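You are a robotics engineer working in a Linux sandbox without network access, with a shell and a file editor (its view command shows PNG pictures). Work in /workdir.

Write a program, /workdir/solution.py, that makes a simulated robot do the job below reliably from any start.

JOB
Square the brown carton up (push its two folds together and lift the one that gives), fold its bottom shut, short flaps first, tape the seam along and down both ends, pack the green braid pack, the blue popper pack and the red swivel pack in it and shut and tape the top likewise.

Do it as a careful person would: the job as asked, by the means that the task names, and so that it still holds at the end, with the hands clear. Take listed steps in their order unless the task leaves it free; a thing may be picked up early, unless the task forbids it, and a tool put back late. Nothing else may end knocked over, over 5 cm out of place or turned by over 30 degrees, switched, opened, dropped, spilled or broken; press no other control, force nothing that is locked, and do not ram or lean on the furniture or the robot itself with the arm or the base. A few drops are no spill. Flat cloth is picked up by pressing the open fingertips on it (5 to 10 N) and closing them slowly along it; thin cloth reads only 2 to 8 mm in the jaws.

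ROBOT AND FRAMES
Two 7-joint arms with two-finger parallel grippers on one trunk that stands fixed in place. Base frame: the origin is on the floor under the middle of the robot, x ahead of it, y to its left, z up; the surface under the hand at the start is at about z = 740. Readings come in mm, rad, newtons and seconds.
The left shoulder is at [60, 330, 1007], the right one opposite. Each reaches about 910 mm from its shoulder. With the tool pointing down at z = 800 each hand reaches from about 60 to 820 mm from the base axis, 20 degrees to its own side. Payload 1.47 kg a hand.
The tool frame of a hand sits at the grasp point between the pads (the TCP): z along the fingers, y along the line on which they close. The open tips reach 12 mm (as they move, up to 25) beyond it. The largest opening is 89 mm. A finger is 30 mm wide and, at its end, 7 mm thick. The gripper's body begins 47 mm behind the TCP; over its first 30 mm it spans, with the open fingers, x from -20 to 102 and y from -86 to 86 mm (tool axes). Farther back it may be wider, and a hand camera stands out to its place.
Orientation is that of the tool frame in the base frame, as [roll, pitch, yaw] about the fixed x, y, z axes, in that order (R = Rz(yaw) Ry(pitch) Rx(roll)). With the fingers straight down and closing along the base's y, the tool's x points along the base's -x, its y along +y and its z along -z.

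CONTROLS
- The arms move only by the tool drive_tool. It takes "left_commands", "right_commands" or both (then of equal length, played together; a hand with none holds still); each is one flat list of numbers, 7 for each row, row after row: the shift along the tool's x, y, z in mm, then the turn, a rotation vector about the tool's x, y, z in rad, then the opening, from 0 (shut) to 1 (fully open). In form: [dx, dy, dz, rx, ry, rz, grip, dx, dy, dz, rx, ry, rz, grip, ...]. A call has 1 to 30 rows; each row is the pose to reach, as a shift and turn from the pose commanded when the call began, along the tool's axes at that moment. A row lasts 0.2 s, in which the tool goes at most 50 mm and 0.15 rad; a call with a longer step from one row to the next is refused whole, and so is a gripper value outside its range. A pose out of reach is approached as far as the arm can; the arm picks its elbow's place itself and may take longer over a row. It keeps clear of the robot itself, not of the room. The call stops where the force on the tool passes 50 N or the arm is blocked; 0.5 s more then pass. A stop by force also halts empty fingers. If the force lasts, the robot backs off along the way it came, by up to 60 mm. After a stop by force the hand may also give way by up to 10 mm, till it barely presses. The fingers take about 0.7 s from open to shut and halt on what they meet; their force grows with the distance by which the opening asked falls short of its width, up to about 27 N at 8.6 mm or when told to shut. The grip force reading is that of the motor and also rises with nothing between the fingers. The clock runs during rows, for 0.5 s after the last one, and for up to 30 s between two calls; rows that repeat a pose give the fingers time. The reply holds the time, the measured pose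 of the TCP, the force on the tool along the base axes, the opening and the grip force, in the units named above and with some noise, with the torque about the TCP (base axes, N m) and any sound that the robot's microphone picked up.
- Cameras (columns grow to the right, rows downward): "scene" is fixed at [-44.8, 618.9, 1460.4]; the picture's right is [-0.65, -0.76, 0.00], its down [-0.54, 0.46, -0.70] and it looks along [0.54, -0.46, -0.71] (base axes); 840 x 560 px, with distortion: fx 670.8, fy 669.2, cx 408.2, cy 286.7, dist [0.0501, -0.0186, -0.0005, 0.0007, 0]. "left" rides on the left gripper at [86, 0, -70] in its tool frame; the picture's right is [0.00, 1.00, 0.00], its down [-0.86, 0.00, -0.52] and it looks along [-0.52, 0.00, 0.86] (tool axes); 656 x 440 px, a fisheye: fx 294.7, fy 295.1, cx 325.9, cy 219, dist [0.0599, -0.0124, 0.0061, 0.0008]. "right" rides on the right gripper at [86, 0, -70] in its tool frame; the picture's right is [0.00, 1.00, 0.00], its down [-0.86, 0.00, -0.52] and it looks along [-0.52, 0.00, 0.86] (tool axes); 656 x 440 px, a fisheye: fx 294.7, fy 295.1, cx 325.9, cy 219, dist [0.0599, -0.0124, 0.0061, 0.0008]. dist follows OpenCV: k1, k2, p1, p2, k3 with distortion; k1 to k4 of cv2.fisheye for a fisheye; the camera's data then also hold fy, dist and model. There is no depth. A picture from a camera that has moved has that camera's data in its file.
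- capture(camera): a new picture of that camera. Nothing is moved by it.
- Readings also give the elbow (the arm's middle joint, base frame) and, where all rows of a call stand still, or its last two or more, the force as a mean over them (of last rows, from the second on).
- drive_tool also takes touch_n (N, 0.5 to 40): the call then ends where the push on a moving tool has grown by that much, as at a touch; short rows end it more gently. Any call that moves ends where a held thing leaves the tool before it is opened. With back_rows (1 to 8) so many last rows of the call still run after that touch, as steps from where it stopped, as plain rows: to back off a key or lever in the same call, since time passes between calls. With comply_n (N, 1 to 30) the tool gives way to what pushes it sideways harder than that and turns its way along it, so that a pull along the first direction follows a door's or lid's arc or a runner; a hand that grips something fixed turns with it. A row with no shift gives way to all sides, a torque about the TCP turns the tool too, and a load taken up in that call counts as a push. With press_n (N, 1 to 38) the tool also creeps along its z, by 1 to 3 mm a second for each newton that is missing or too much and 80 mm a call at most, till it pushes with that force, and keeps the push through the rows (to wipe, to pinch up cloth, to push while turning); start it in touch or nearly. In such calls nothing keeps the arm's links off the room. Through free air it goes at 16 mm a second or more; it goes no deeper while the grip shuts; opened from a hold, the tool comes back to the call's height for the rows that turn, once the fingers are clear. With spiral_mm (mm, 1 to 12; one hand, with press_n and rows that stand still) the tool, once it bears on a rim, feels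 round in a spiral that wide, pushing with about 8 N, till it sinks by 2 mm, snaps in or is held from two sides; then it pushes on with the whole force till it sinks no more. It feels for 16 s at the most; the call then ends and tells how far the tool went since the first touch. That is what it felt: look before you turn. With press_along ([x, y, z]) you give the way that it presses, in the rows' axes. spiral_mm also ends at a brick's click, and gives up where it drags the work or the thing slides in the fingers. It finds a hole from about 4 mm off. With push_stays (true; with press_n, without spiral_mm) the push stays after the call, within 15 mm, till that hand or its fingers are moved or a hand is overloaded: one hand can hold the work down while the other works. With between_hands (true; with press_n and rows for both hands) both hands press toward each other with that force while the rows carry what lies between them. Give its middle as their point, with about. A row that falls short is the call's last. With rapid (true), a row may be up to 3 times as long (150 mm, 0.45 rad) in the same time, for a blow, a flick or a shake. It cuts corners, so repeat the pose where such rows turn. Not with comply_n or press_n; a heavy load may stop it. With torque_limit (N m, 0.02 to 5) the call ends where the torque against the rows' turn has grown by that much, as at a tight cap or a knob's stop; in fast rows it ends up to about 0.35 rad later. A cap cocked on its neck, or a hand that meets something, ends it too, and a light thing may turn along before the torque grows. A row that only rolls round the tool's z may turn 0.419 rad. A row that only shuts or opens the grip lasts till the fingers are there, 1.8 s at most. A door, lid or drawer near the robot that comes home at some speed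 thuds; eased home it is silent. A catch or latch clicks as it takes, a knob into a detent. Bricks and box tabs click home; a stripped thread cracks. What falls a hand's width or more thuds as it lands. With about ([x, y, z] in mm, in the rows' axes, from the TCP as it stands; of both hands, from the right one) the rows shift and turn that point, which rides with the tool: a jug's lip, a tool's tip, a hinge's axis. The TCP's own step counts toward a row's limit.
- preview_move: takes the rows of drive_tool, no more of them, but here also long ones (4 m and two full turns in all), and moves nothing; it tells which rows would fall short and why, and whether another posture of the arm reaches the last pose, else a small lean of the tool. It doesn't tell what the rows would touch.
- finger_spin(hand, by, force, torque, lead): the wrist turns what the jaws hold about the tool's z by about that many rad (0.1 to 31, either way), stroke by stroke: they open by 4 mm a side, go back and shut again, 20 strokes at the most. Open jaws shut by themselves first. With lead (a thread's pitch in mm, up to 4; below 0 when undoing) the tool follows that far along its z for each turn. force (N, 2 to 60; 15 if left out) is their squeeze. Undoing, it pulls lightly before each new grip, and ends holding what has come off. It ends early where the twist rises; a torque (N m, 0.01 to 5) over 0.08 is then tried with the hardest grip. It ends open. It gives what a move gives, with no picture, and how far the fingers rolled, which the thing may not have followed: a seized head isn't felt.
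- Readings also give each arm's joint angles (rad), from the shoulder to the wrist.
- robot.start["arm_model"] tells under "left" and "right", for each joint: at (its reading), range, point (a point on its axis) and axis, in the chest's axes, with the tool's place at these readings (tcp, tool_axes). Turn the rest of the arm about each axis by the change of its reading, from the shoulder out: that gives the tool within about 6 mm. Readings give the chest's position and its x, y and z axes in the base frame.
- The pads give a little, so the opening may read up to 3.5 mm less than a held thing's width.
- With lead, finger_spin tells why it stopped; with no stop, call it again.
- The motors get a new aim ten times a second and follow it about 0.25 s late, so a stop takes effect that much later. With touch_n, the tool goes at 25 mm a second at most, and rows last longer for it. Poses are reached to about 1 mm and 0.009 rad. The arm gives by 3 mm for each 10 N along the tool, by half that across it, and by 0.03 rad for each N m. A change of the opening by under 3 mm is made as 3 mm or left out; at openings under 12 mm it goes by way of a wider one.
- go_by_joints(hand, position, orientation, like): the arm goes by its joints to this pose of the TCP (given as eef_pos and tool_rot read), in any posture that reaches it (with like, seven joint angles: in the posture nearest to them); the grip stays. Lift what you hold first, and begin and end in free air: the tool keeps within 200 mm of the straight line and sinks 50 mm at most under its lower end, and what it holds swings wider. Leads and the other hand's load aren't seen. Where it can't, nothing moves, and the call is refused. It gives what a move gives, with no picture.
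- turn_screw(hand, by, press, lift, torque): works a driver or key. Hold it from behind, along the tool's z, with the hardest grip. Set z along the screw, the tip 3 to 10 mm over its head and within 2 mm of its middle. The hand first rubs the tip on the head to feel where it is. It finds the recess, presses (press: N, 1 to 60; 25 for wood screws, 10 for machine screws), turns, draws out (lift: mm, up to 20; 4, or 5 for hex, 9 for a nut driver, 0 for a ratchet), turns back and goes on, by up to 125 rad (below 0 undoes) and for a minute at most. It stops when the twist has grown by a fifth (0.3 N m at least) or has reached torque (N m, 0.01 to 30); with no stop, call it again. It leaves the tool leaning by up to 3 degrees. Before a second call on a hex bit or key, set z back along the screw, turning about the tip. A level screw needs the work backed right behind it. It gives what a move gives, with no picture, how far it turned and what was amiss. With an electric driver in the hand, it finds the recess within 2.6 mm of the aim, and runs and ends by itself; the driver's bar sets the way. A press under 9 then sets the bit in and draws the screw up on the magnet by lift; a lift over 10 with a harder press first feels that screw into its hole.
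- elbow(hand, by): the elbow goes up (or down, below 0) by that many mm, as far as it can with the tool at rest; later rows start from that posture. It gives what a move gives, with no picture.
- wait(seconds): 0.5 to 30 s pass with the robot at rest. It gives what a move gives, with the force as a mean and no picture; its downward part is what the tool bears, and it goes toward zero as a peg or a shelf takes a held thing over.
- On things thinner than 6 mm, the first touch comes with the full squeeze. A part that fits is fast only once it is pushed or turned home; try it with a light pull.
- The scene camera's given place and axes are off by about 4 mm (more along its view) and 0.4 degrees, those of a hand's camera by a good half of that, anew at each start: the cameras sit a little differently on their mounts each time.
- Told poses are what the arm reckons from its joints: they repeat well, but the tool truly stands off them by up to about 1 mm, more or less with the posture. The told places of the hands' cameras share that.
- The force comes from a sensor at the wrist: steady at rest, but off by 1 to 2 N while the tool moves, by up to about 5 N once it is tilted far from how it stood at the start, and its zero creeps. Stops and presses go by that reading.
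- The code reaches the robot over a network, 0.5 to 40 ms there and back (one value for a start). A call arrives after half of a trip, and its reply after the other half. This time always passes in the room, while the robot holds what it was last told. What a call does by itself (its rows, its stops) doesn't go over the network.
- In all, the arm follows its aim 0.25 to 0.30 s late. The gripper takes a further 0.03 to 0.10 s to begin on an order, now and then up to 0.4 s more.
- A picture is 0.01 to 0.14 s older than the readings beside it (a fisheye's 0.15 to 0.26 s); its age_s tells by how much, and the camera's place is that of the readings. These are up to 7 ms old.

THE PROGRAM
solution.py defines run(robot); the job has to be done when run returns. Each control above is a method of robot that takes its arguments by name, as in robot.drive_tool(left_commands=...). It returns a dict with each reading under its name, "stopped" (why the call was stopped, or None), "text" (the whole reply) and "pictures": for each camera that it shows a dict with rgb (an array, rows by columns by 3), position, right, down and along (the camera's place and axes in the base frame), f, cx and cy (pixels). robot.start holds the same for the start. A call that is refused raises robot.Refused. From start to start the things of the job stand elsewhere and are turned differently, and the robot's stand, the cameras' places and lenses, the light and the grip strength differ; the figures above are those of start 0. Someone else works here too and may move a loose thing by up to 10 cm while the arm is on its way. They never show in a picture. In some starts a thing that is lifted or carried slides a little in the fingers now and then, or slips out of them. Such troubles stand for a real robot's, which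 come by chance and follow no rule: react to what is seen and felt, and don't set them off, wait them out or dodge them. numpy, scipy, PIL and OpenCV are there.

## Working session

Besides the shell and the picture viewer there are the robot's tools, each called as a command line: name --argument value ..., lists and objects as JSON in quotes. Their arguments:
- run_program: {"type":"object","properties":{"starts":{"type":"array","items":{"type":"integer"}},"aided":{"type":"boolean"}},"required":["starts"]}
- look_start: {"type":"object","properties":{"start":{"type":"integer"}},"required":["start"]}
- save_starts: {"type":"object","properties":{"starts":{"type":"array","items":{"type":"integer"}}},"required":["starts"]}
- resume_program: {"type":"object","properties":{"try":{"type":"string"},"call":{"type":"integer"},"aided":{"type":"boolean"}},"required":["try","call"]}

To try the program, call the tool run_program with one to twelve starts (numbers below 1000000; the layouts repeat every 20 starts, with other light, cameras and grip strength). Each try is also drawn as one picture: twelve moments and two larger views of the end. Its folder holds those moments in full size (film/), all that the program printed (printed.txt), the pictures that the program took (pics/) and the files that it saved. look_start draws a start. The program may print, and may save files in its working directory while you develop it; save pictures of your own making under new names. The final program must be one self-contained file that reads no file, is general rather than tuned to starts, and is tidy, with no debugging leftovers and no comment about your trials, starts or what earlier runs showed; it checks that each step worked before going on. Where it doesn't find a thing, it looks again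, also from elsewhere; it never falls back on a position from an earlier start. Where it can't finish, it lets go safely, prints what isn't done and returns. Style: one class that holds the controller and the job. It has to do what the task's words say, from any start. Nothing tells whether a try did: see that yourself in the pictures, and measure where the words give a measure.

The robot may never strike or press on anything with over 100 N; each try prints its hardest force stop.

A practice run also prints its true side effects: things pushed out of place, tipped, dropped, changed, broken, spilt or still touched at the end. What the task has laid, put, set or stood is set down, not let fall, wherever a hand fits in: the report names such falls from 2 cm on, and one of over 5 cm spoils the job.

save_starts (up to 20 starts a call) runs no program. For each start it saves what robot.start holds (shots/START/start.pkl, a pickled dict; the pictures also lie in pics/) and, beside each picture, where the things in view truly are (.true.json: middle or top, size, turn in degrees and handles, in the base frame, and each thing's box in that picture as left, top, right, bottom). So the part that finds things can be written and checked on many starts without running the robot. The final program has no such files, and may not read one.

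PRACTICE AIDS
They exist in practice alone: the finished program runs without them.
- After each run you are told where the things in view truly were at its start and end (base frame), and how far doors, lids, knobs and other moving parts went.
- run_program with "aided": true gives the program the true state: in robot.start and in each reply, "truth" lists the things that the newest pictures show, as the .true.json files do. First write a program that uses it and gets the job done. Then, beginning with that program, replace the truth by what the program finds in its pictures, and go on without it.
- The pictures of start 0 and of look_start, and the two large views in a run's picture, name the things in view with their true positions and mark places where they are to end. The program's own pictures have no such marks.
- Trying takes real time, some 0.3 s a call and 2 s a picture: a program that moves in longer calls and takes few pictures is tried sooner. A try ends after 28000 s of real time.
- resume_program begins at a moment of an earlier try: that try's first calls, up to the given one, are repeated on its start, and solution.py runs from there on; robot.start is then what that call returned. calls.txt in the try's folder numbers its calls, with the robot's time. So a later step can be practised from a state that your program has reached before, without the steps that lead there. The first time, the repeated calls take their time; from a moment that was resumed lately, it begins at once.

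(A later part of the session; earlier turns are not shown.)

```bash
cd /workdir/src; cat c_arms.py d_vision.py
```

```text
    # ------------------------------------------------------------------ arm postures

    def forward(self, hand, Q):
        """For rows of joint angles: the tool's place and axes, and each joint's point and axis."""
        model, n = self.arm_model[hand], len(Q)
        R, t = np.tile(np.eye(3), (n, 1, 1)), np.tile(self.chest, (n, 1))
        points, axes = np.zeros((2, n, 7, 3))
        for j in range(7):
            axis, point = unit(model['axis'][j]), np.array(model['point'][j])
            points[:, j], axes[:, j] = R @ point + t, R @ axis
            K, angle = np.cross(np.eye(3), axis), (Q[:, j] - model['at'][j])[:, None, None]
            R = R @ (np.eye(3) + np.sin(angle) * K + (1 - np.cos(angle)) * (K @ K))
            t = points[:, j] - R @ point
        return R @ np.array(model['tcp']) + t, R @ np.array(model['tool_axes']).T, points, axes

    def solve(self, hand, T, Q, rounds):
        """Moves rows of joint angles toward a pose by least steps, as the arm does; also gives what is left."""
        low, high = np.array(self.arm_model[hand]['range']).T
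        for k in range(rounds + 1):
            p, R, points, axes = self.forward(hand, Q)
            error = np.hstack([(T[:3, 3] - p) / 300, Rotation.from_matrix(T[:3, :3] @ R.transpose(0, 2, 1)).as_rotvec()])
            if k == rounds:
                return Q, np.abs(error).max(1)
            J = np.concatenate([np.cross(axes, p[:, None] - points) / 300, axes], 2)
            step = (J @ np.linalg.solve(J.transpose(0, 2, 1) @ J + .001 * np.eye(6), error[..., None]))[..., 0]
            Q = np.clip(Q + step * np.minimum(1, .4 / (np.abs(step).max(1, keepdims=True) + 1e-9)), low, high)

    def balls(self, hand, Q):
        """Balls that fill the arm from the upper arm to the fingers, and its load, for rows of joint angles."""
        p, R, points, axes = self.forward(hand, Q)
        shoulder, upper, elbow, wrist = (points[:, j] for j in (1, 2, 3, 4))
        along = axes[:, 4] * np.sign(np.sum(axes[:, 4] * (wrist - elbow), 1, keepdims=True))
        centres = [shoulder + t * (upper - shoulder) for t in (.35, .7)] + [elbow]
        centres += [wrist - back * along for back in (280, 200, 130, 65, 0)]
        fingers = [[0, side * 42 * self.grip[hand], -8, 20] for side in (-1, 1)]
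        held = np.vstack([GRIPPER_BALLS, fingers, NOTHING if self.load[hand] is None else self.load[hand]])
        centres = np.concatenate([np.stack(centres, 1), p[:, None] + held[:, :3] @ R.transpose(0, 2, 1)], 1)
        radii = np.concatenate([[62, 62, 68, 56, 52, 52, 55, 55], held[:, 3]])
        return np.concatenate([centres, np.broadcast_to(radii[:, None], (len(Q), len(radii), 1))], 2)

    def arm_balls(self, hand):
        return self.balls(hand, self.joints(hand)[None])[0]

    def own_gap(self, hand, balls):
        """How far the wrist, the hand and its load keep from the arm's own base and upper arm."""
        base = np.array([[self.chest[0] + 60, 330 * SIDE[hand], z, 70] for z in (820, 910, 1000)])
        return np.minimum(gap(balls[:, 6:], base), gap(balls[:, 8:], balls[:, None, :3]))

    def strain(self, hand, Q, others):
        """How bad postures are: near a joint's end, twisted, folded tight, low, or near the robot or other balls."""
        low, high = np.array(self.arm_model[hand]['range']).T
        balls = self.balls(hand, Q)
        cost = 10 * np.maximum(.3 - np.minimum(Q - low, high - Q).min(1), 0)
        cost += np.maximum(np.abs(Q[:, [0, 2]]) - 1.8, 0) @ [2, 1] + np.maximum(-Q[:, 5] - .5, 0) / 2
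        cost += 3 * np.maximum(.75 - Q[:, 3], 0) + 5 * np.maximum(Q[:, 3] - 2.7, 0)
        cost += np.maximum(1200 - balls[:, 2, 2], 0) / 300 + np.maximum(TABLE + 150 - (balls[:, :8, 2] - balls[:, :8, 3]).min(1), 0) / 40
        for distance, margin in ((gap(balls, MAST_BALLS), 50), (self.own_gap(hand, balls), 30),
                                 (gap(balls[:, :10], others), 70), (gap(balls[:, 10:], others), 12)):
            cost += np.maximum(margin - distance, 0) / 30
        return cost

    def follow(self, hand, Q, way, others):
        """Follows a way from several postures: the worst strain of each, and the postures passed."""
        worst, passed = np.zeros(len(Q)), []
        for T in refine(way, 45, 10):
            before, (Q, error) = Q, self.solve(hand, T, Q, 3)
            cost = self.strain(hand, Q, others) + 200 * np.maximum(error - .004, 0)
            worst = np.maximum(worst, cost + 10 * np.maximum(np.abs(Q - before).max(1) - .4, 0))
            passed.append(Q)
        return worst, np.stack(passed, 1)

    def postures(self, hand, way, others):
        """Postures at the start of a way: their worst strain along it and the postures they pass, best first."""
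        seeds = np.random.default_rng(0).uniform([-2, -1.2, -2, .8, -2.6, -1.2, -2.6], [2, 1.2, 2, 2.6, 2.6, 2.4, 2.6], (150, 7))
        seeds[:40] = self.joints(hand) + (seeds[:40] - seeds.mean(0)) / 2
        Q, error = self.solve(hand, way[0], seeds, 25)
        cost, passed = self.follow(hand, Q[error < max(.003, error.min() + 1e-6)], way, others)
        order = np.argsort(cost)
        return cost[order], passed[order]

    def free(self, hand, paths, around):
        """Whether paths of postures keep their distance from everything, or at least as much as their ends do."""
        Q = paths.reshape(-1, 7)
        balls = self.balls(hand, Q)
        x, y, z, radius = np.moveaxis(balls, 2, 0)
        behind = np.maximum.reduce([self.back[0] + .3 * (z - TABLE) - x, np.abs(y - self.back[1]) - 290, z - 1040]) - radius
        aside = np.minimum.reduce([800 - np.abs(y), x + 200, 1650 - z])
        spare = np.array([(z - radius).min(1) - TABLE - 85, behind.min(1), aside.min(1), self.carton_gap(balls) - 30, gap(balls, around) - 25,
                          gap(balls, MAST_BALLS) - 15, self.own_gap(hand, balls) - 10, 300 * (2.8 - Q[:, 3])])
        spare = np.minimum(spare, 0).reshape(-1, *paths.shape[:2])
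        return (spare.min(2) > spare[..., [0, -1]].min(2) - 6).all(0)

    def route(self, hand, target, around, attempt):
        """Postures that lead through free air to a target, by a detour if need be; none if there is no such route."""
        here, (low, high) = self.joints(hand), np.array(self.arm_model[hand]['range']).T
        aside = np.random.default_rng(attempt).normal(0, 1, (600, 7)) * np.linspace(.1 * attempt, 1.3, 600)[:, None]
        vias = np.clip((here + target) / 2 + aside, low + .25, high - .25)
        for via in np.split(vias[np.argsort(norm(vias - here, axis=1) + norm(vias - target, axis=1))], 30):
            paths = np.concatenate([np.linspace(here, via, 24, axis=1), np.linspace(via, target, 24, axis=1)], 1)
            for middle in via[self.free(hand, paths, around)]:
                return [q for a, b in ((here, middle), (middle, target)) for q in np.linspace(a, b, int(np.abs(b - a).max() / .8) + 2)[1:]]
        return []

    # ------------------------------------------------------------------ pictures

    def picture(self, hand):
        return self.call('capture', camera=hand)['pictures'][hand]

    def look(self, hand, target):
        """A picture from a hand at rest, with its edges and the part that the robot hides in front of a target."""
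        time.sleep(.4)
        view = dict(self.picture(hand), hand=hand, evidence={})
        view['told'] = pose(view['position'], np.transpose([view['right'], view['down'], view['along']]))
        view['camera'], view['rays'] = view['told'] @ self.mount[hand], self.rays(view)
        view['range'], half = norm(target - view['position']), self.state[hand + '_opening'] / 2
        own = [[x, side * (half + out), z - (z > 0) * half ** 2 / 170, radius] for side in (-1, 1)
               for x, out, z, radius in ((9, 4, 17, 13), (0, 4, 14, 16), (0, 6, 0, 17), (0, 9, -18, 20), (0, 17, -42, 24))]
        own += [[0, y, -75, 42] for y in (-50, -25, 0, 25, 50)]
        other = self.arm_balls(OTHER[hand])
        other = other[norm(other[:, :3] - view['position'], axis=1) < view['range']]
        view['clear'] = view['rays'][..., 2] > cos(61)
        for *centre, radius in carried(inv(view['camera']), np.vstack([carried(self.at(hand), np.array(own)), other])):
            view['clear'] &= view['rays'] @ centre < np.sqrt(max(np.dot(centre, centre) - radius ** 2, 0))
        view['edges'] = self.edge_maps(view)
        light = np.log(cv2.GaussianBlur(view['rgb'].astype(np.float32), None, 1) + 6)
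        view['tint'] = light - self.white.setdefault(hand, self.neutral(light))
        return view

    @staticmethod
    def neutral(light):
        """A camera's colour cast, from a wide view: its bright parts that are least brown are floor and walls."""
        light = light[::3, 110:-110:3].reshape(-1, 3)
        light = light[light.sum(1) > np.median(light.sum(1))]
        order = np.argsort(light @ [1, 0, -1])
        return np.median(light[order[len(order) // 20:len(order) // 4]], 0)

    @staticmethod
    def bent(view, angle):
        """How far from the picture's middle, in focal lengths, the fisheye shows what lies at an angle (rad) to its axis."""
        k, square = np.float32(view['dist']), angle * angle
        return angle * (1 + square * (k[0] + square * (k[1] + square * (k[2] + square * k[3]))))

    def rays(self, view):
        """Each pixel's line of sight, along the camera's axes."""
        rows, columns = np.indices(view['rgb'].shape[:2])
        u, v = (columns - view['cx']) / view['f'], (rows - view['cy']) / view['fy']
        radius, angles = np.hypot(u, v) + 1e-9, np.linspace(0, 1.5, 300)
        angle = np.interp(radius, self.bent(view, angles), angles)
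        return np.dstack([u / radius * np.sin(angle), v / radius * np.sin(angle), np.cos(angle)]).astype(np.float32)

    def pixels(self, view, x, y, z):
        """The columns and rows of points given along the camera's axes."""
        radius = np.sqrt(x * x + y * y) + 1e-6
        scale = self.bent(view, np.minimum(np.arctan2(radius, z), 1.5)) / radius
        return view['cx'] + view['f'] * scale * x, view['cy'] + view['fy'] * scale * y

    def sample(self, view, image, points):
        """An image's values at points of the room."""
        u, v = self.pixels(view, *place(inv(view['camera']), points).T[:, None].astype(np.float32))
        return cv2.remap(image.astype(np.float32), u, v, cv2.INTER_LINEAR)[0]

    def calibrate(self, views):
        """Corrects how the cameras sit on the hands, so that the lines of sight to spots seen twice meet."""
        sift, pairs = cv2.SIFT_create(1200, contrastThreshold=.015), []
        for view in views:
            spots, view['looks'] = sift.detectAndCompute(cv2.cvtColor(view['rgb'], cv2.COLOR_RGB2GRAY), view['clear'].astype(np.uint8))
            spots = np.float32([[spot.pt for spot in spots]]) - .25
            rays = cv2.remap(view['rays'], spots, None, cv2.INTER_LINEAR)[0].astype(float)
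            view['spots'] = rays / norm(rays, axis=1, keepdims=True)
        for a, b in itertools.combinations(views, 2):
            alike = [(best.queryIdx, best.trainIdx) for best, second in cv2.BFMatcher().knnMatch(a['looks'], b['looks'], 2)
                     if best.distance < .8 * second.distance]
            if len(alike) > 15 and norm(a['position'] - b['position']) > 60:
                pairs.append((a, b, a['spots'][np.transpose(alike)[0]], b['spots'][np.transpose(alike)[1]]))

        def misses(errors):
            self.mount = dict(zip(HANDS, small_poses(errors.reshape(2, 6) * MOUNT_ERROR)))
            for view in views:
                view['camera'] = view['told'] @ self.mount[view['hand']]
            angles = []
            for a, b, A, B in pairs:
                A, B, base = A @ a['camera'][:3, :3].T, B @ b['camera'][:3, :3].T, unit((b['camera'] - a['camera'])[:3, 3])
                angles.append(np.cross(A, B) @ base / np.sqrt(2.001 - (A @ base) ** 2 - (B @ base) ** 2))
            return np.concatenate(angles)
        errors = np.zeros(12)
        for scale in (.006, .0015) if pairs else ():
            fair = np.abs(misses(errors)) < 5 * scale
            errors = least_squares(lambda errors: np.append(misses(errors)[fair] / scale, errors), errors, loss='cauchy').x
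            misses(errors)

    # ------------------------------------------------------------------ shapes in pictures

    @staticmethod
    def edge_maps(view):
        """For eight directions, how clearly an edge of brightness or colour runs through each pixel."""
        red, green, blue = np.moveaxis(np.log(view['rgb'].astype(np.float32) + 15), 2, 0)
        image = cv2.GaussianBlur(np.dstack([(red + green + blue) / 3, red - blue, 2 * (red - green)]), None, .7)
        slopes, maps = [cv2.Sobel(image, -1, 1 - k, k) for k in (0, 1)], []
        rows, columns = np.mgrid[-7:8, -7:8]
        for angle in np.arange(8) * 22.5:
            c, s = float(cos(angle)), float(sin(angle))
            streak = np.exp(-((c * columns + s * rows) / 5) ** 2 - ((c * rows - s * columns) / .7) ** 2)
            maps.append(norm(cv2.filter2D(c * slopes[1] - s * slopes[0], -1, streak / streak.sum()), axis=2))
        maps = np.dstack(maps)
        return maps / (maps + np.float32(KNEE * np.median(maps[view['clear']])))

    @staticmethod
    def coloured(view, colour):
        weights, least, worth = COLOURS[colour]
        return cv2.morphologyEx(np.float32(worth * (view['tint'] @ weights > least)), cv2.MORPH_CLOSE, np.ones((7, 7)))

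    def evidence(self, view, colour, blur):
        """The edge maps less their surroundings and, as a ninth map, the colour; all widened by a blur in mm."""
        if (colour, blur) not in view['evidence']:
            sigma = max(.5, blur * view['f'] / view['range'])
            edges = cv2.GaussianBlur(view['edges'], None, sigma) - cv2.GaussianBlur(view['edges'], None, 4 + 2 * sigma)
            maps = np.dstack([edges, cv2.GaussianBlur(self.coloured(view, colour), None, sigma) - .7])
            view['evidence'][colour, blur] = np.pad(maps * view['clear'][..., None], ((1, 1), (1, 1), (0, 0))).astype(np.float16)
        return view['evidence'][colour, blur]

    @staticmethod
    def in_sight(points, faces, camera):
        """Which points no face hides."""
        normals = np.cross(faces[:, 1], faces[:, 2])
        into = inv(np.stack([faces[:, 1], faces[:, 2], normals / norm(normals, axis=1, keepdims=True)], 2))
        near, far = np.einsum('fij,fj->fi', into, camera - faces[:, 0]), np.einsum('fij,pfj->pfi', into, points[:, None] - faces[:, 0])
        behind = far[..., 2] * np.sign(near[:, 2]) < -1.5
        through = near[:, :2] + (far[..., :2] - near[:, :2]) * (near[:, 2] / np.where(behind, near[:, 2] - far[..., 2], 1))[..., None]
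        return ~(behind & (np.abs(through - .5) < .501).all(2)).any(1)

    def marks(self, view, shape, T, spacing):
        """Points on the edges and faces that a shape shows to the camera: their places, directions (none on faces) and weights."""
        edges, faces, camera = np.array(shape.edges, float), np.array(shape.faces, float), place(inv(T), view['camera'][:3, 3])
        lengths = norm(edges[:, 1] - edges[:, 0], axis=1)
        counts = np.ceil(lengths / spacing).astype(int)
        owner, share = np.repeat(np.arange(len(edges)), counts), np.concatenate([(np.arange(n) + .5) / n for n in counts])
        runs = (edges[:, 1] - edges[:, 0])[owner]
        points = edges[owner, 0] + share[:, None] * runs
        seen = self.in_sight(points, faces, camera)
        points, runs, owner = points[seen], runs[seen] / lengths[owner[seen], None], owner[seen]
        sights = np.float32((points - camera) / norm(points - camera, axis=1, keepdims=True))
        across = np.float32(np.cross(runs, sights) + 1e-9)
        weights = (lengths / counts)[owner] * norm(across, axis=1)
        across, scale = across / norm(across, axis=1, keepdims=True), float(norm(camera))
        apart = (1 - sights @ sights.T) * float(scale / spacing) ** 2 + (across @ sights.T * scale / 4) ** 2 + 4 - 4 * (across @ across.T) ** 2
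        weights /= np.maximum(np.exp(-np.minimum(apart, 20)) @ np.float32(weights) / (2.5 * spacing), 1)    # edges in one line count once
        patches = np.array(list(itertools.product([1], (.15, .5, .85), (.15, .5, .85)))) @ faces
        areas = np.abs(((patches - camera) * np.cross(faces[:, 1], faces[:, 2])[:, None]).sum(2)) / norm(patches - camera, axis=2)
        seen = self.in_sight(np.vstack(patches), faces, camera)
        patches, areas = np.vstack(patches)[seen], (areas.ravel() * lengths.sum() / areas.sum() / 5)[seen]
        return np.vstack([points, patches]), np.vstack([runs, 0 * patches]), np.append(weights, areas)

    def match(self, view, colour, marks, poses, blur):
        """For each pose and mark, how well the picture bears it out."""
        points, runs, weights = marks
        poses = (inv(view['camera']) @ poses)[:, :3].astype(np.float32)
        local = poses[..., :3] @ points.T.astype(np.float32) + poses[..., 3:]
        u, v = self.pixels(view, *local.transpose(1, 0, 2))
        ahead = self.pixels(view, *(local + poses[..., :3] @ runs.T.astype(np.float32)).transpose(1, 0, 2))
        layer = np.where(runs.any(1), np.rint(np.arctan2(ahead[1] - v, ahead[0] - u) * (8 / np.pi)).astype(int) % 8, 8)
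        maps = self.evidence(view, colour, blur)
        return maps[np.clip(v + 1.5, 0, len(maps) - 1).astype(int), np.clip(u + 1.5, 0, maps.shape[1] - 1).astype(int), layer] * weights

    def score(self, views, shape, T, blur=1.5):
        """How well the pictures bear out a shape at a pose."""
        return sum(self.match(view, shape.colour, self.marks(view, shape, T, 6), T[None], blur).sum() for view in views)

    def support(self, views, shape, T):
        """The score per length of the edges that the pictures could show."""
        shown = .25 * sum(norm(np.subtract(*edge)) for edge in shape.edges)
        for view in views:
            points, runs, weights = self.marks(view, shape, T, 6)
            shown += self.sample(view, view['clear'], place(T, points)) @ (weights * runs.any(1))
        return self.score(views, shape, T, 1) / shown

    def fit(self, views, shape, start, spread):
        """The pose of a shape that suits the pictures best, within a spread (three shifts, three turns) of a start."""
        size = np.ptp(np.reshape(shape.edges, (-1, 3)), axis=0).max()
        chance, spread, per_mm = np.random.default_rng(0), np.array(spread, float), np.repeat([.8, 100 / size], 3)
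        blurs = [blur for blur in (10, 6, 3) if blur < spread.max() / 8] + [1.5, 1.5, 1.5]
        count = int(np.clip(3 * np.prod(np.maximum(spread / per_mm / blurs[0], 1)), 600, 40000))
        tries, best = chance.uniform(-1, 1, (count, 6)) * spread, start
        for stage, blur in enumerate(blurs):
            poses, scores = start @ small_poses(tries), 0
            for view in views:
                marks = self.marks(view, shape, best, size / (9 if len(tries) > 2000 else 25))
                scores = scores + np.concatenate([self.match(view, shape.colour, marks, poses[k:k + 1000], blur).sum(1)
                                                  for k in range(0, len(poses), 1000)])
            order = np.argsort(-scores)
            if stage == len(blurs) - 1:
                return start @ small_poses(tries[order[:20]].mean(0))[0]
            distinct = order[np.sort(np.unique(np.rint(tries[order] / per_mm / blur / 2), return_index=True, axis=0)[1])]
            kept = tries[distinct[:60 >> stage if stage < len(blurs) - 2 else 1]]
            best, jitter = poses[order[0]], chance.normal(0, 1, (600, 6)) * np.minimum(spread, blur * per_mm)
            tries = np.vstack([kept, np.resize(kept, (600, 6)) + jitter])

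    # ------------------------------------------------------------------ finding

    def seek(self, views, name, guesses, reach, turn):
        """Of some guesses (a shape and a pose each), the one that suits best after a search round it: its number and pose."""
        fits = [(k, self.fit(views, shape, T, (span, span, 0, 0, 0, angle)))
                for k, (shape, T) in enumerate(guesses) for span, angle in ((12, 4), (reach, turn))]
        best, T = max(fits, key=lambda fit: self.score(views, guesses[fit[0]][0], fit[1]))
        shape = guesses[best][0]
        if self.support(views, shape, T) < LEAST_SUPPORT * COLOURS[shape.colour][2]:
            raise RuntimeError(f'the {name} is not found')
        return best, T

    def survey(self):
        """Looks over the table from above, at each attempt from elsewhere, and finds the things on it."""
        views, first = [], self.spot is None
        for hand, y in (('right', -150), ('left', 300)):
            side, aside = SIDE[hand], 60 * (self.attempt % 3)
            sights = [([390, y + 140 * side, 1230], [500, y - 140 * side, TABLE], Z),
                      ([470, y + 90 * side, 1260], [480, y + 60 * side, TABLE], rot(Z, 70 * side)[:, 0])] * first
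            sights += [([360 + aside, y + 60 * side, 1250], [560, y + 60 * side, TABLE], X), ([480, y + aside * side, 1300], [500, y, TABLE], X)]
            self.nudge(hand, max(1120 - self.at(hand)[2, 3], 0) * Z, loose=True)
            if self.load[hand] is None:
                self.grip[hand] = 1
                for camera, target, up in sights:
                    self.travel(hand, [viewing(camera, target, up)])
                    views.append(self.look(hand, np.array(target)))
        if first:
            self.calibrate(views)
            self.find_things(views[2:4] + views[6:])
        else:
            self.find_again(views)

    def find_things(self, views):
        """Finds all things for the first time and picks a spot for the work."""
        self.box = self.seek(views, 'carton', [(carton_shape(90, FLAT, self.flaps), flat_pose(510, 150, 0))], 220, 45)[1]
        self.gun = self.seek(views[2:], 'tape gun', [(gun_shape(), flat_pose(540, 500, 0, GUN_LEVEL))], 250, 60)[1]
        for colour, size in PACKS.items():
            self.packs[colour] = self.seek(views[:2], colour + ' pack', [(block(size, colour), flat_pose(500, -200, 0, BOARD))], 250, 90)[1]
        under = flat_pose(*np.mean([T[:2, 3] for T in self.packs.values()], 0), 0)
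        self.board = self.seek(views[:2], 'board', [(block(BOARD_SIZE, 'white'), under)], 70, 90)[1]
        rim, (x, y) = Shape([[-300 * Y, 300 * Y]], [[-300 * Y, 30 * X, 600 * Y]], 'brown'), self.box[:2, 3]
        edge = self.fit(views, rim, flat_pose(x - 200, 100, 0), (120, 0, 0, 0, 0, 2))[0, 3]
        beside_board = outline(self.board, BOARD_SIZE)[:, 1].max() + 168
        self.spot, self.back = np.array([max(edge + 122, min(x - 20, 450)), min(max(100, beside_board), y + 20)]), (x + 150, y)

    def find_again(self, views):
        """Finds the things after a failure, when they may have been pushed or have fallen."""
        states = self.likely_states()
        best, self.box = self.seek(views, 'carton', [(carton_shape(*state, self.flaps), self.box) for state in states], 220, 45)
        self.roll, self.wall = states[best]
        if self.load['left'] is None:
            self.gun = self.seek(views[-2:], 'tape gun', [(gun_shape(), self.gun)], 250, 60)[1]
        if self.load['right'] is None:
            for colour in self.packs:
                with suppress(RuntimeError):
                    self.seek_pack(views[:2], colour, 250, itertools.permutations(PACKS[colour]))

    def likely_states(self):
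        """The rolls and wall angles that a failed step may have left the carton with."""
        if self.roll == 90 and not self.flaps[-1].any():
            return [(90, wall) for wall in (FLAT, 15, 30, 45, 60, 75, 90, 105)] + [(180, 90)]
        return [((self.roll + turn) % 360, 90) for turn in ((0, -90, 90) if len(self.packs) == len(PACKS) else (0,))]

    def find_box(self, hands=HANDS):
        """Like the other finders, gives how far the thing was from where it was thought to be."""
        known = self.box
        self.seek_box(hands)
        return moved(known, self.box)

    def seek_box(self, hands):
        views = [self.look(hand, np.append(self.box[:2, 3], (TABLE + 2 * self.carton_top()) / 3)) for hand in hands]
        self.box = self.seek(views, 'carton', [(carton_shape(self.roll, self.wall, self.flaps), self.box)], 110, 25)[1]
        return views

    def watch(self, hands=HANDS, measure=None):
        """Looks at the carton from over its ends and may take a measure of it. Gives the pictures."""
        middle = np.append(self.box[:2, 3], self.carton_top())
        for hand in hands:
            side, self.grip[hand] = SIDE[hand], 1
            turn = rot(Z, side * max(side * heading(self.box), -5))
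            sight = viewing(middle + turn @ [-30 - 50 * (self.attempt % 2), 220 * side, 270], middle - 110 * Z, Z)
            if steps_between(self.aimed[hand], sight, 25, 6) > 1:
                self.travel(hand, [sight])
        views = self.seek_box(hands)
        if measure:
            measure(views)
            self.box = self.fit(views, carton_shape(self.roll, self.wall, self.flaps), self.box, (8, 8, 0, 0, 0, 2))
        return views

    def measure_wall(self, views):
        guesses = [(wall, self.box @ pose(85 * (cos(wall) - cos(self.wall)) * Y)) for wall in np.arange(max(self.wall - 20, FLAT), self.wall + 20)]
        self.wall, self.box = max(guesses, key=lambda guess: self.score(views, carton_shape(90, guess[0], self.flaps), guess[1]))

    def measure_flaps(self, views, which):
        flaps = self.flaps[self.upper_end()]
        for k in which:
            scores, expected = {}, flaps[k]
            for angle in range(0, 91 if k < 2 else 67, 3):
                flaps[k] = angle
                scores[angle] = self.score(views, carton_shape(self.roll, 90, self.flaps), self.box, 2) - min(abs(angle - expected), 30) / 2
            flaps[k] = max(scores, key=scores.get)

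    def tape_contrast(self, view, y, z=0):
        """How much more orange than the card beside them both sides of the seam are, at a place on the lid or an end wall."""
        points = [[x * side, y + step * (z == 0), z + step * (z < 0)]
                  for xs in ((5, 11), (42, 50)) for side in (-1, 1) for x in xs for step in range(-6, 7, 2)]
        tints = self.sample(view, view['tint'] @ [1, 0, -1], place(self.lid(), points)).reshape(2, 2, -1)
        return np.median(tints[0], 1).min() - np.median(tints[1])

    def find_gun(self):
        known = self.gun
        self.gun = self.seek([self.look('left', known[:3, 3])], 'tape gun', [(gun_shape(), known)], 110, 40)[1]
        return moved(known, self.gun)

    def check_gun(self):
        """Measures how the gun sits in the fingers."""
        known = self.at('left') @ inv(self.gun_grasp)
        views = [self.look('left', place(known, [36, 11, 24]))]
        gun = self.fit(views, gun_shape(), known, (14, 1, 10, 0, 10, 0))
        if self.support(views, gun_shape(), gun) < LEAST_SUPPORT:
            raise RuntimeError('the tape gun is not seen in the fingers')
        self.gun_grasp = inv(gun) @ self.at('left')
        self.taken_from['left'] = self.gun @ self.gun_grasp

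    def on_board(self, T, inset):
        return (np.abs(place(inv(self.board), T[:3, 3])) < np.divide(BOARD_SIZE, 2) - inset)[:2].all()

    def seek_pack(self, views, colour, reach, sizes=None):
        """A pack that has fallen may lie on another side, so that its sizes come in another order."""
        known, sizes = self.packs[colour], [size for size in sizes or [self.size[colour]] if size[0] > size[1]]
        for level in (BOARD, TABLE):
            guesses = [(block(size, colour), flat_pose(*known[:2, 3], heading(known), level)) for size in sizes]
            best, T = self.seek(views, colour + ' pack', guesses, reach, 90)
            if self.on_board(T, -5):
                break
        self.packs[colour], self.size[colour] = T, sizes[best]

    def find_pack(self, colour):
        """Finds a pack, and the board and the other packs if they are in sight."""
        known = self.packs[colour]
        views = [self.look('right', known[:3, 3])]
        with suppress(RuntimeError):
            self.board = self.seek(views, 'board', [(block(BOARD_SIZE, 'white'), self.board)], 110, 30)[1]
        self.seek_pack(views, colour, 110)
        for other in [other for other in self.packs if other != colour]:
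            with suppress(RuntimeError):
                self.seek_pack(views, other, 110)
        return moved(known, self.packs[colour])
```

```bash
cd /workdir/src; cat e_job.py
```

```text
    # ------------------------------------------------------------------ squaring

    def lower_wall(self):
        """The frame under the middle of the lying carton's lower wall."""
        return self.box @ pose(85 * cos(self.wall) * Y)

    def make_room(self):
        """Draws the flat carton aside if a finger wouldn't fit between a fold and the board or the gun."""
        for _ in range(4):
            board, gun = place(inv(self.lower_wall()), outline(self.board, BOARD_SIZE)), carried(inv(self.lower_wall()) @ self.gun, GUN_BALLS)
            least = board[np.abs(board[:, 0]) < 25, 1].max(initial=-999) - RIGHT_FOLD + 36
            most = (gun[:, 1] - gun[:, 3])[np.abs(gun[:, 0]) < gun[:, 3] + 20].min(initial=999) - LEFT_FOLD - 42
            by = np.clip(0, least, most) if least < most else (least + most) / 2
            if abs(by) < 5:
                return
            self.drag('left', lambda: self.box @ touching(10 * Z, UPRIGHT, (0, 0, 12)), (by + 2 * np.sign(by)) * self.box[:3, 1], self.find_box)
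        raise RuntimeError('no room beside the flat carton')

    def square(self):
        if self.wall > FLAT:
            self.watch(measure=self.measure_wall)
        if self.wall < 10:
            self.make_room()
        if self.wall < 55:
            self.raise_walls()
        for hold in (6, 20, 30):
            self.set_creases(hold)
            self.watch(measure=self.measure_wall)
            if self.wall > 86:
                break
        if abs(self.wall - 90) > 8:
            raise RuntimeError('the carton does not stay square')
        self.wall = 90

    def raise_walls(self):
        """Pushes the two folds together and lifts the right one till the walls stand."""
        def blocker(out, up=0, tilt=0):
            return self.lower_wall() @ touching([0, LEFT_FOLD + 8 - tilt / 12 + out, 1.5 + tilt / 12 + up], rot(X, -tilt) @ UPRIGHT)

        def lifter(out, up=0, angle=self.wall):
            return self.lower_wall() @ touching([0, RIGHT_FOLD + 163 - 171 * cos(angle) - out,
                                                 2.5 + 171 * (sin(angle) - sin(FLAT)) - angle / 9 + up], UPRIGHT)

        # The walls' angle, the squeeze and how far the carton has slid to the right.
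        stages = np.array([(2, 8, 0), (6, 16, 0), (10, 22, 0), (15, 18, 3), (25, 12, 10), (35, 8, 20), (50, 5, 45), (65, 3, 75),
                           (80, 2, 100), (90, 2, 110)])
        stages = stages[stages[:, 0] >= self.wall]
        stages[:, 2] -= stages[0, 2]

        def plan():
            return {'right': [lifter(9, 170), lifter(9, 12)] + [lifter(slid - lead / 2, 0, a) for a, lead, slid in stages],
                    'left': [blocker(14, 170), blocker(14, 12)] + [blocker(-slid - lead / 2, 0, np.clip(a - 30, 0, 45))
                                                                    for a, lead, slid in stages]}
        self.set_grip(left=0, right=0)
        ways = self.approach(plan, self.find_box)
        self.drive({hand: shift(25 * Z, ways[hand][1]) for hand in HANDS})
        zero = self.force('left')
        if self.drive({'left': blocker(14, 1.5), 'right': lifter(9, 1.5)}, step=4, touch_n=4):
            raise RuntimeError('the fingers did not get down beside the folds')
        self.drive({'left': blocker(14), 'right': lifter(9)})
        for k, (angle, _, _) in enumerate(stages, 2):
            self.drive({hand: ways[hand][k] for hand in HANDS}, step=6)
            if not (1 if 5 < angle < 40 else -9) < self.pushing('left', -self.box[:3, 1], zero) < 42:
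                raise RuntimeError('the walls did not rise')
        self.box, self.wall = self.lower_wall() @ pose(-(stages[-1, 2] + 2) * Y), 90
        self.press('right', 10)
        if (self.at('right') - ways['right'][-1])[2, 3] < -12:
            raise RuntimeError('the raised fold was lost')
        self.drive({'left': [shift(self.box[:3, :3] @ [0, 40, 40], self.aimed['left']), self.on_tube(90, 60, 170)]})

    def on_tube(self, angle, up, y=30):
        """The left fingertip over the upper wall of the lying carton, whose end walls stand at an angle."""
        return self.lower_wall() @ touching([0, y - 169 * cos(angle), 7 + 169 * sin(angle) + up], UPRIGHT)

    def set_creases(self, hold):
        """Leans the walls far past square and holds them there, so that they spring back to square."""
        angle, self.grip['left'] = self.wall, 0
        self.travel('left', [self.on_tube(angle, 60), self.on_tube(angle, 0), self.on_tube(135, 0)])
        self.drive({'left': self.on_tube(angle, 12)})
        if not self.push('left', -Z, 7, 25):
            raise RuntimeError('the upper wall was not felt')
        sunk = (self.aimed['left'] - self.on_tube(angle, 0))[2, 3]
        if self.at('right')[2, 3] < 1000:
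            self.nudge('right', self.box[:3, :3] @ [0, -8, 15], step=5)
            self.nudge('right', self.box[:3, :3] @ [0, -60, 80])
        self.drive({'left': [self.on_tube(a, sunk) for a in np.linspace(angle, 133, 10)]}, step=6)
        self.call('wait', seconds=hold)
        self.drive({'left': [self.on_tube(a, sunk + (133 - a) / 6) for a in np.linspace(133, 88, 10)]}, step=6)
        self.drive({'left': self.on_tube(88, 90)}, step=20)
        self.box, self.wall = self.lower_wall(), 90

    # ------------------------------------------------------------------ turning and folding

    def upper_end(self):
        return {0: 1, 180: -1}.get(self.roll)

    def lid(self):
        """The frame in the middle of the upper face, as it lies when the flaps are shut."""
        return shift((MIDDLE_HEIGHT[self.roll] + HALF_HEIGHT) * Z, self.box)

    def carton_top(self):
        if self.upper_end() is None:
            return TABLE + 7 + 170 * sin(self.wall)
        return self.lid()[2, 3] + LONG_FLAP * cos(min(90, self.flaps[self.upper_end()].min()))

    def carton_gap(self, balls):
        """The least distance from each set of balls to the carton."""
        if self.box is None:
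            return np.full(len(balls), 999)
        half = [137 if self.roll % 180 else 92, 127 + 85 * abs(cos(self.wall)), self.carton_top() - TABLE]
        return (norm(np.maximum(np.abs(place(inv(self.box), balls[..., :3])) - half, 0), axis=2) - balls[..., 3]).min(1)

    def turn_to(self, roll, yaw=0):
        while self.roll != roll:
            self.carry(0, 90)
        if abs(heading(self.box) - yaw) > 10:
            self.carry(yaw)

    def carry(self, yaw, roll=0):
        """Clamps the carton between the hands by its end walls and sets it down at the work spot, rolled about the seam's axis."""
        target, begun, rolled = flat_pose(*self.spot, yaw), self.roll, (self.roll + roll) % 360
        first, last = MIDDLE_HEIGHT[self.roll], MIDDLE_HEIGHT[rolled]
        high = 175 if roll else first + 8
        toward_top = 18 if 0 in (self.roll, rolled) else 0
        clear = self.carton_top() - TABLE + 60

        def clamp(hand, t, height, gap, slant=None):
            side, frame = SIDE[hand], blend(self.box, target, t)
            point = rot(Y, begun + t * roll) @ [0, side * (HALF_LENGTH + gap), toward_top] + height * Z
            if slant is None:       # the left wrist keeps away from its shoulder
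                slant = roll * (t - .5 + (hand == 'left') * (510 - frame[0, 3]) / 650)
            R = rot(Y, slant) @ aim([0, -side * cos(55), -sin(55)], -Z)
            return frame @ touching(point, R, (-15, 0, 21))

        def move(stations, **options):
            self.drive({hand: [clamp(hand, *station) for station in stations] for hand in HANDS}, **options)

        def squeeze():
            return np.mean([self.pushing(hand, -SIDE[hand] * self.box[:3, 1], zero[hand]) for hand in HANDS])

        def plan():
            stations = ((0, clear, 70, -25), (0, first, 22), (0, high, 0), (.5, high, 0), (1, high, 0), (1, last, 0), (1, 280, 65, -20))
            return {hand: [clamp(hand, *station) for station in stations] for hand in HANDS}
        self.set_grip(left=.55, right=.55)
        self.approach(plan, self.find_box)
        move([(0, first + 50, 30), (0, first, 22)])
        zero, gap = {hand: self.force(hand) for hand in HANDS}, -2.
        move([(0, first, gap)], step=5, rest=1)
        for _ in range(3):
            if abs(squeeze() - 9) > 1.5:
                gap += np.clip(.6 * (squeeze() - 9), -4, 4)
                move([(0, first, gap)], step=3, rest=1)
        if squeeze() < 5:
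            raise RuntimeError('the carton was not felt between the hands')
        move([(0, high, gap)], step=15)
        move([(t, high, gap) for t in np.linspace(0, 1, 16)[1:]], step=15)
        move([(1, last + 6, gap)], step=12)
        move([(1, last - 1, gap)], step=3)
        move([(1, last - 1, 6)], step=3)
        move([(1, last, 25)], step=10)
        self.box, self.roll = target, rolled
        move([(1, last + 40, 50), (1, self.carton_top() - TABLE + 50, 65, -20)], loose=True)
        self.watch()

    def fold(self):
        """Folds the upper end's short flaps, then its long ones; holds them down for longer if they spring back."""
        flaps = self.flaps[self.upper_end()]
        for fold, which, least in ((self.fold_short_flaps, [0, 1], 65), (self.fold_long_flaps, [2, 3], 36)):
            for hold in (5, 12, 25):
                if flaps[which].min() < least:
                    fold(hold)
                    self.watch(measure=lambda views: self.measure_flaps(views, which))
            if flaps[which].min() < least:
                raise RuntimeError('the flaps spring back too far')

    def fold_short_flaps(self, hold):
        """Folds both short flaps at once, far past shut, so that they stay nearly down."""
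        def finger(hand, angle, out=0, up=0):
            side = SIDE[hand]
            R = rot(X, -10 * side) @ aim(-Z, side * Y)
            along, edge = (72, -15) if angle <= 80 else (46, 15)
            point = rot(X, side * angle) @ [0, 2 * side, along] + [0, side * (SHORT_HINGE[1] + out), SHORT_HINGE[2] - HALF_HEIGHT + up]
            return self.lid() @ touching(point, R, (edge, 0, 25))

        begin = max(0, self.flaps[self.upper_end()][:2].min() - 10)
        angles = [*np.arange(begin, 80, 10), 80, 90, 102, 115, 127]

        def plan():
            return {hand: [finger(hand, 0, 25, 70), finger(hand, begin, 14)] + [finger(hand, a) for a in angles] for hand in HANDS}
        self.set_grip(left=0, right=0)
        ways = self.approach(plan, self.find_box)
        self.drive({hand: ways[hand][1] for hand in HANDS}, step=15)
        self.drive({hand: ways[hand][2:] for hand in HANDS}, step=8)
        self.call('wait', seconds=hold)
        self.drive({hand: [finger(hand, a) for a in (115, 102, 90, 80, 65, 50)] for hand in HANDS}, step=8)
        self.drive({hand: finger(hand, 0, 0, 80) for hand in HANDS})
        self.flaps[self.upper_end()][:2] = 74

    def on_long_flap(self, hand, angle, y, out=0, up=0):
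        """The left fingertip on the far long flap, or the right one on the near one."""
        side = SIDE[hand]
        along = 76 - min(angle, 50) / 5
        point = rot(Y, -side * angle) @ [2 * side, 0, along] + [side * (LONG_HINGE[0] + 15 + out), y, LONG_HINGE[2] - HALF_HEIGHT + 4 + up]
        return self.lid() @ touching(point, rot(X, -35 * side) @ UPRIGHT)

    def sweep(self, hand, y, angles=(0, 12, 25, 38, 50, 62, 74, 84, 93)):
        return [self.on_long_flap(hand, angle, y) for angle in angles]

    def far_flap(self):
        return 2 if self.roll else 3

    def fold_far_flap(self):
        """One hand keeps the short flaps down while the other folds the far long flap over them."""
        def keeper(up):
            return self.lid() @ touching([-28, 0, up - 3], rot(Y, -20) @ UPRIGHT, (0, 0, 12))

        def plan():
            return {'right': [keeper(135), keeper(35), keeper(0)],
                    'left': [self.on_long_flap('left', 0, 130, 25, 70), self.on_long_flap('left', 0, 85, 12),
                             *self.sweep('left', 85), *self.sweep('left', 10, (30, 93))]}
        self.set_grip(left=0, right=1)
        ways = self.approach(plan, self.find_box)
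        self.drive({'right': ways['right'][1]}, step=15)
        self.drive({'right': ways['right'][2]}, step=5)
        self.drive({'left': ways['left'][1]}, step=15)
        self.drive({'left': self.sweep('left', 85)}, step=6)
        self.call('wait', seconds=4)
        self.drive({'right': [keeper(20), keeper(135)]}, step=15)
        self.drive({'left': [*self.sweep('left', 85, (75, 60, 45, 30)), self.on_long_flap('left', 30, 130, 0, 70)]}, step=10)
        self.flaps[self.upper_end()][[0, 1, self.far_flap()]] = 88, 88, 51

    def fold_long_flaps(self, hold):
        """One hand presses the far long flap shut, and so holds the carton, while the other folds the near one."""
        def plan():
            return {'left': [self.on_long_flap('left', 25, 60, 0, 70), *self.sweep('left', 10)[2:]],
                    'right': [self.on_long_flap('right', 0, -50, 25, 70), self.on_long_flap('right', 0, 0, 12), *self.sweep('right', 0)]}
        if self.flaps[self.upper_end()][self.far_flap()] < 15:
            self.fold_far_flap()
        self.set_grip(left=0, right=0)
        ways = self.approach(plan, self.find_box)
        self.drive({'left': ways['left'][1]}, step=15)
        self.drive({'left': ways['left'][2:-1]}, step=8)
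        self.press('left', 14)
        self.drive({'right': ways['right'][1]}, step=15)
        self.drive({'right': ways['right'][2:]}, step=6)
        self.call('wait', seconds=hold + 3)
        self.drive({hand: self.sweep(hand, y, (75, 60, 45, 30)) for hand, y in zip(HANDS, (10, 0))}, step=8)
        self.drive({hand: self.on_long_flap(hand, 25, 60 * SIDE[hand], 0, 70) for hand in HANDS})
        self.flaps[self.upper_end()][:] = 88, 88, 51, 51
```

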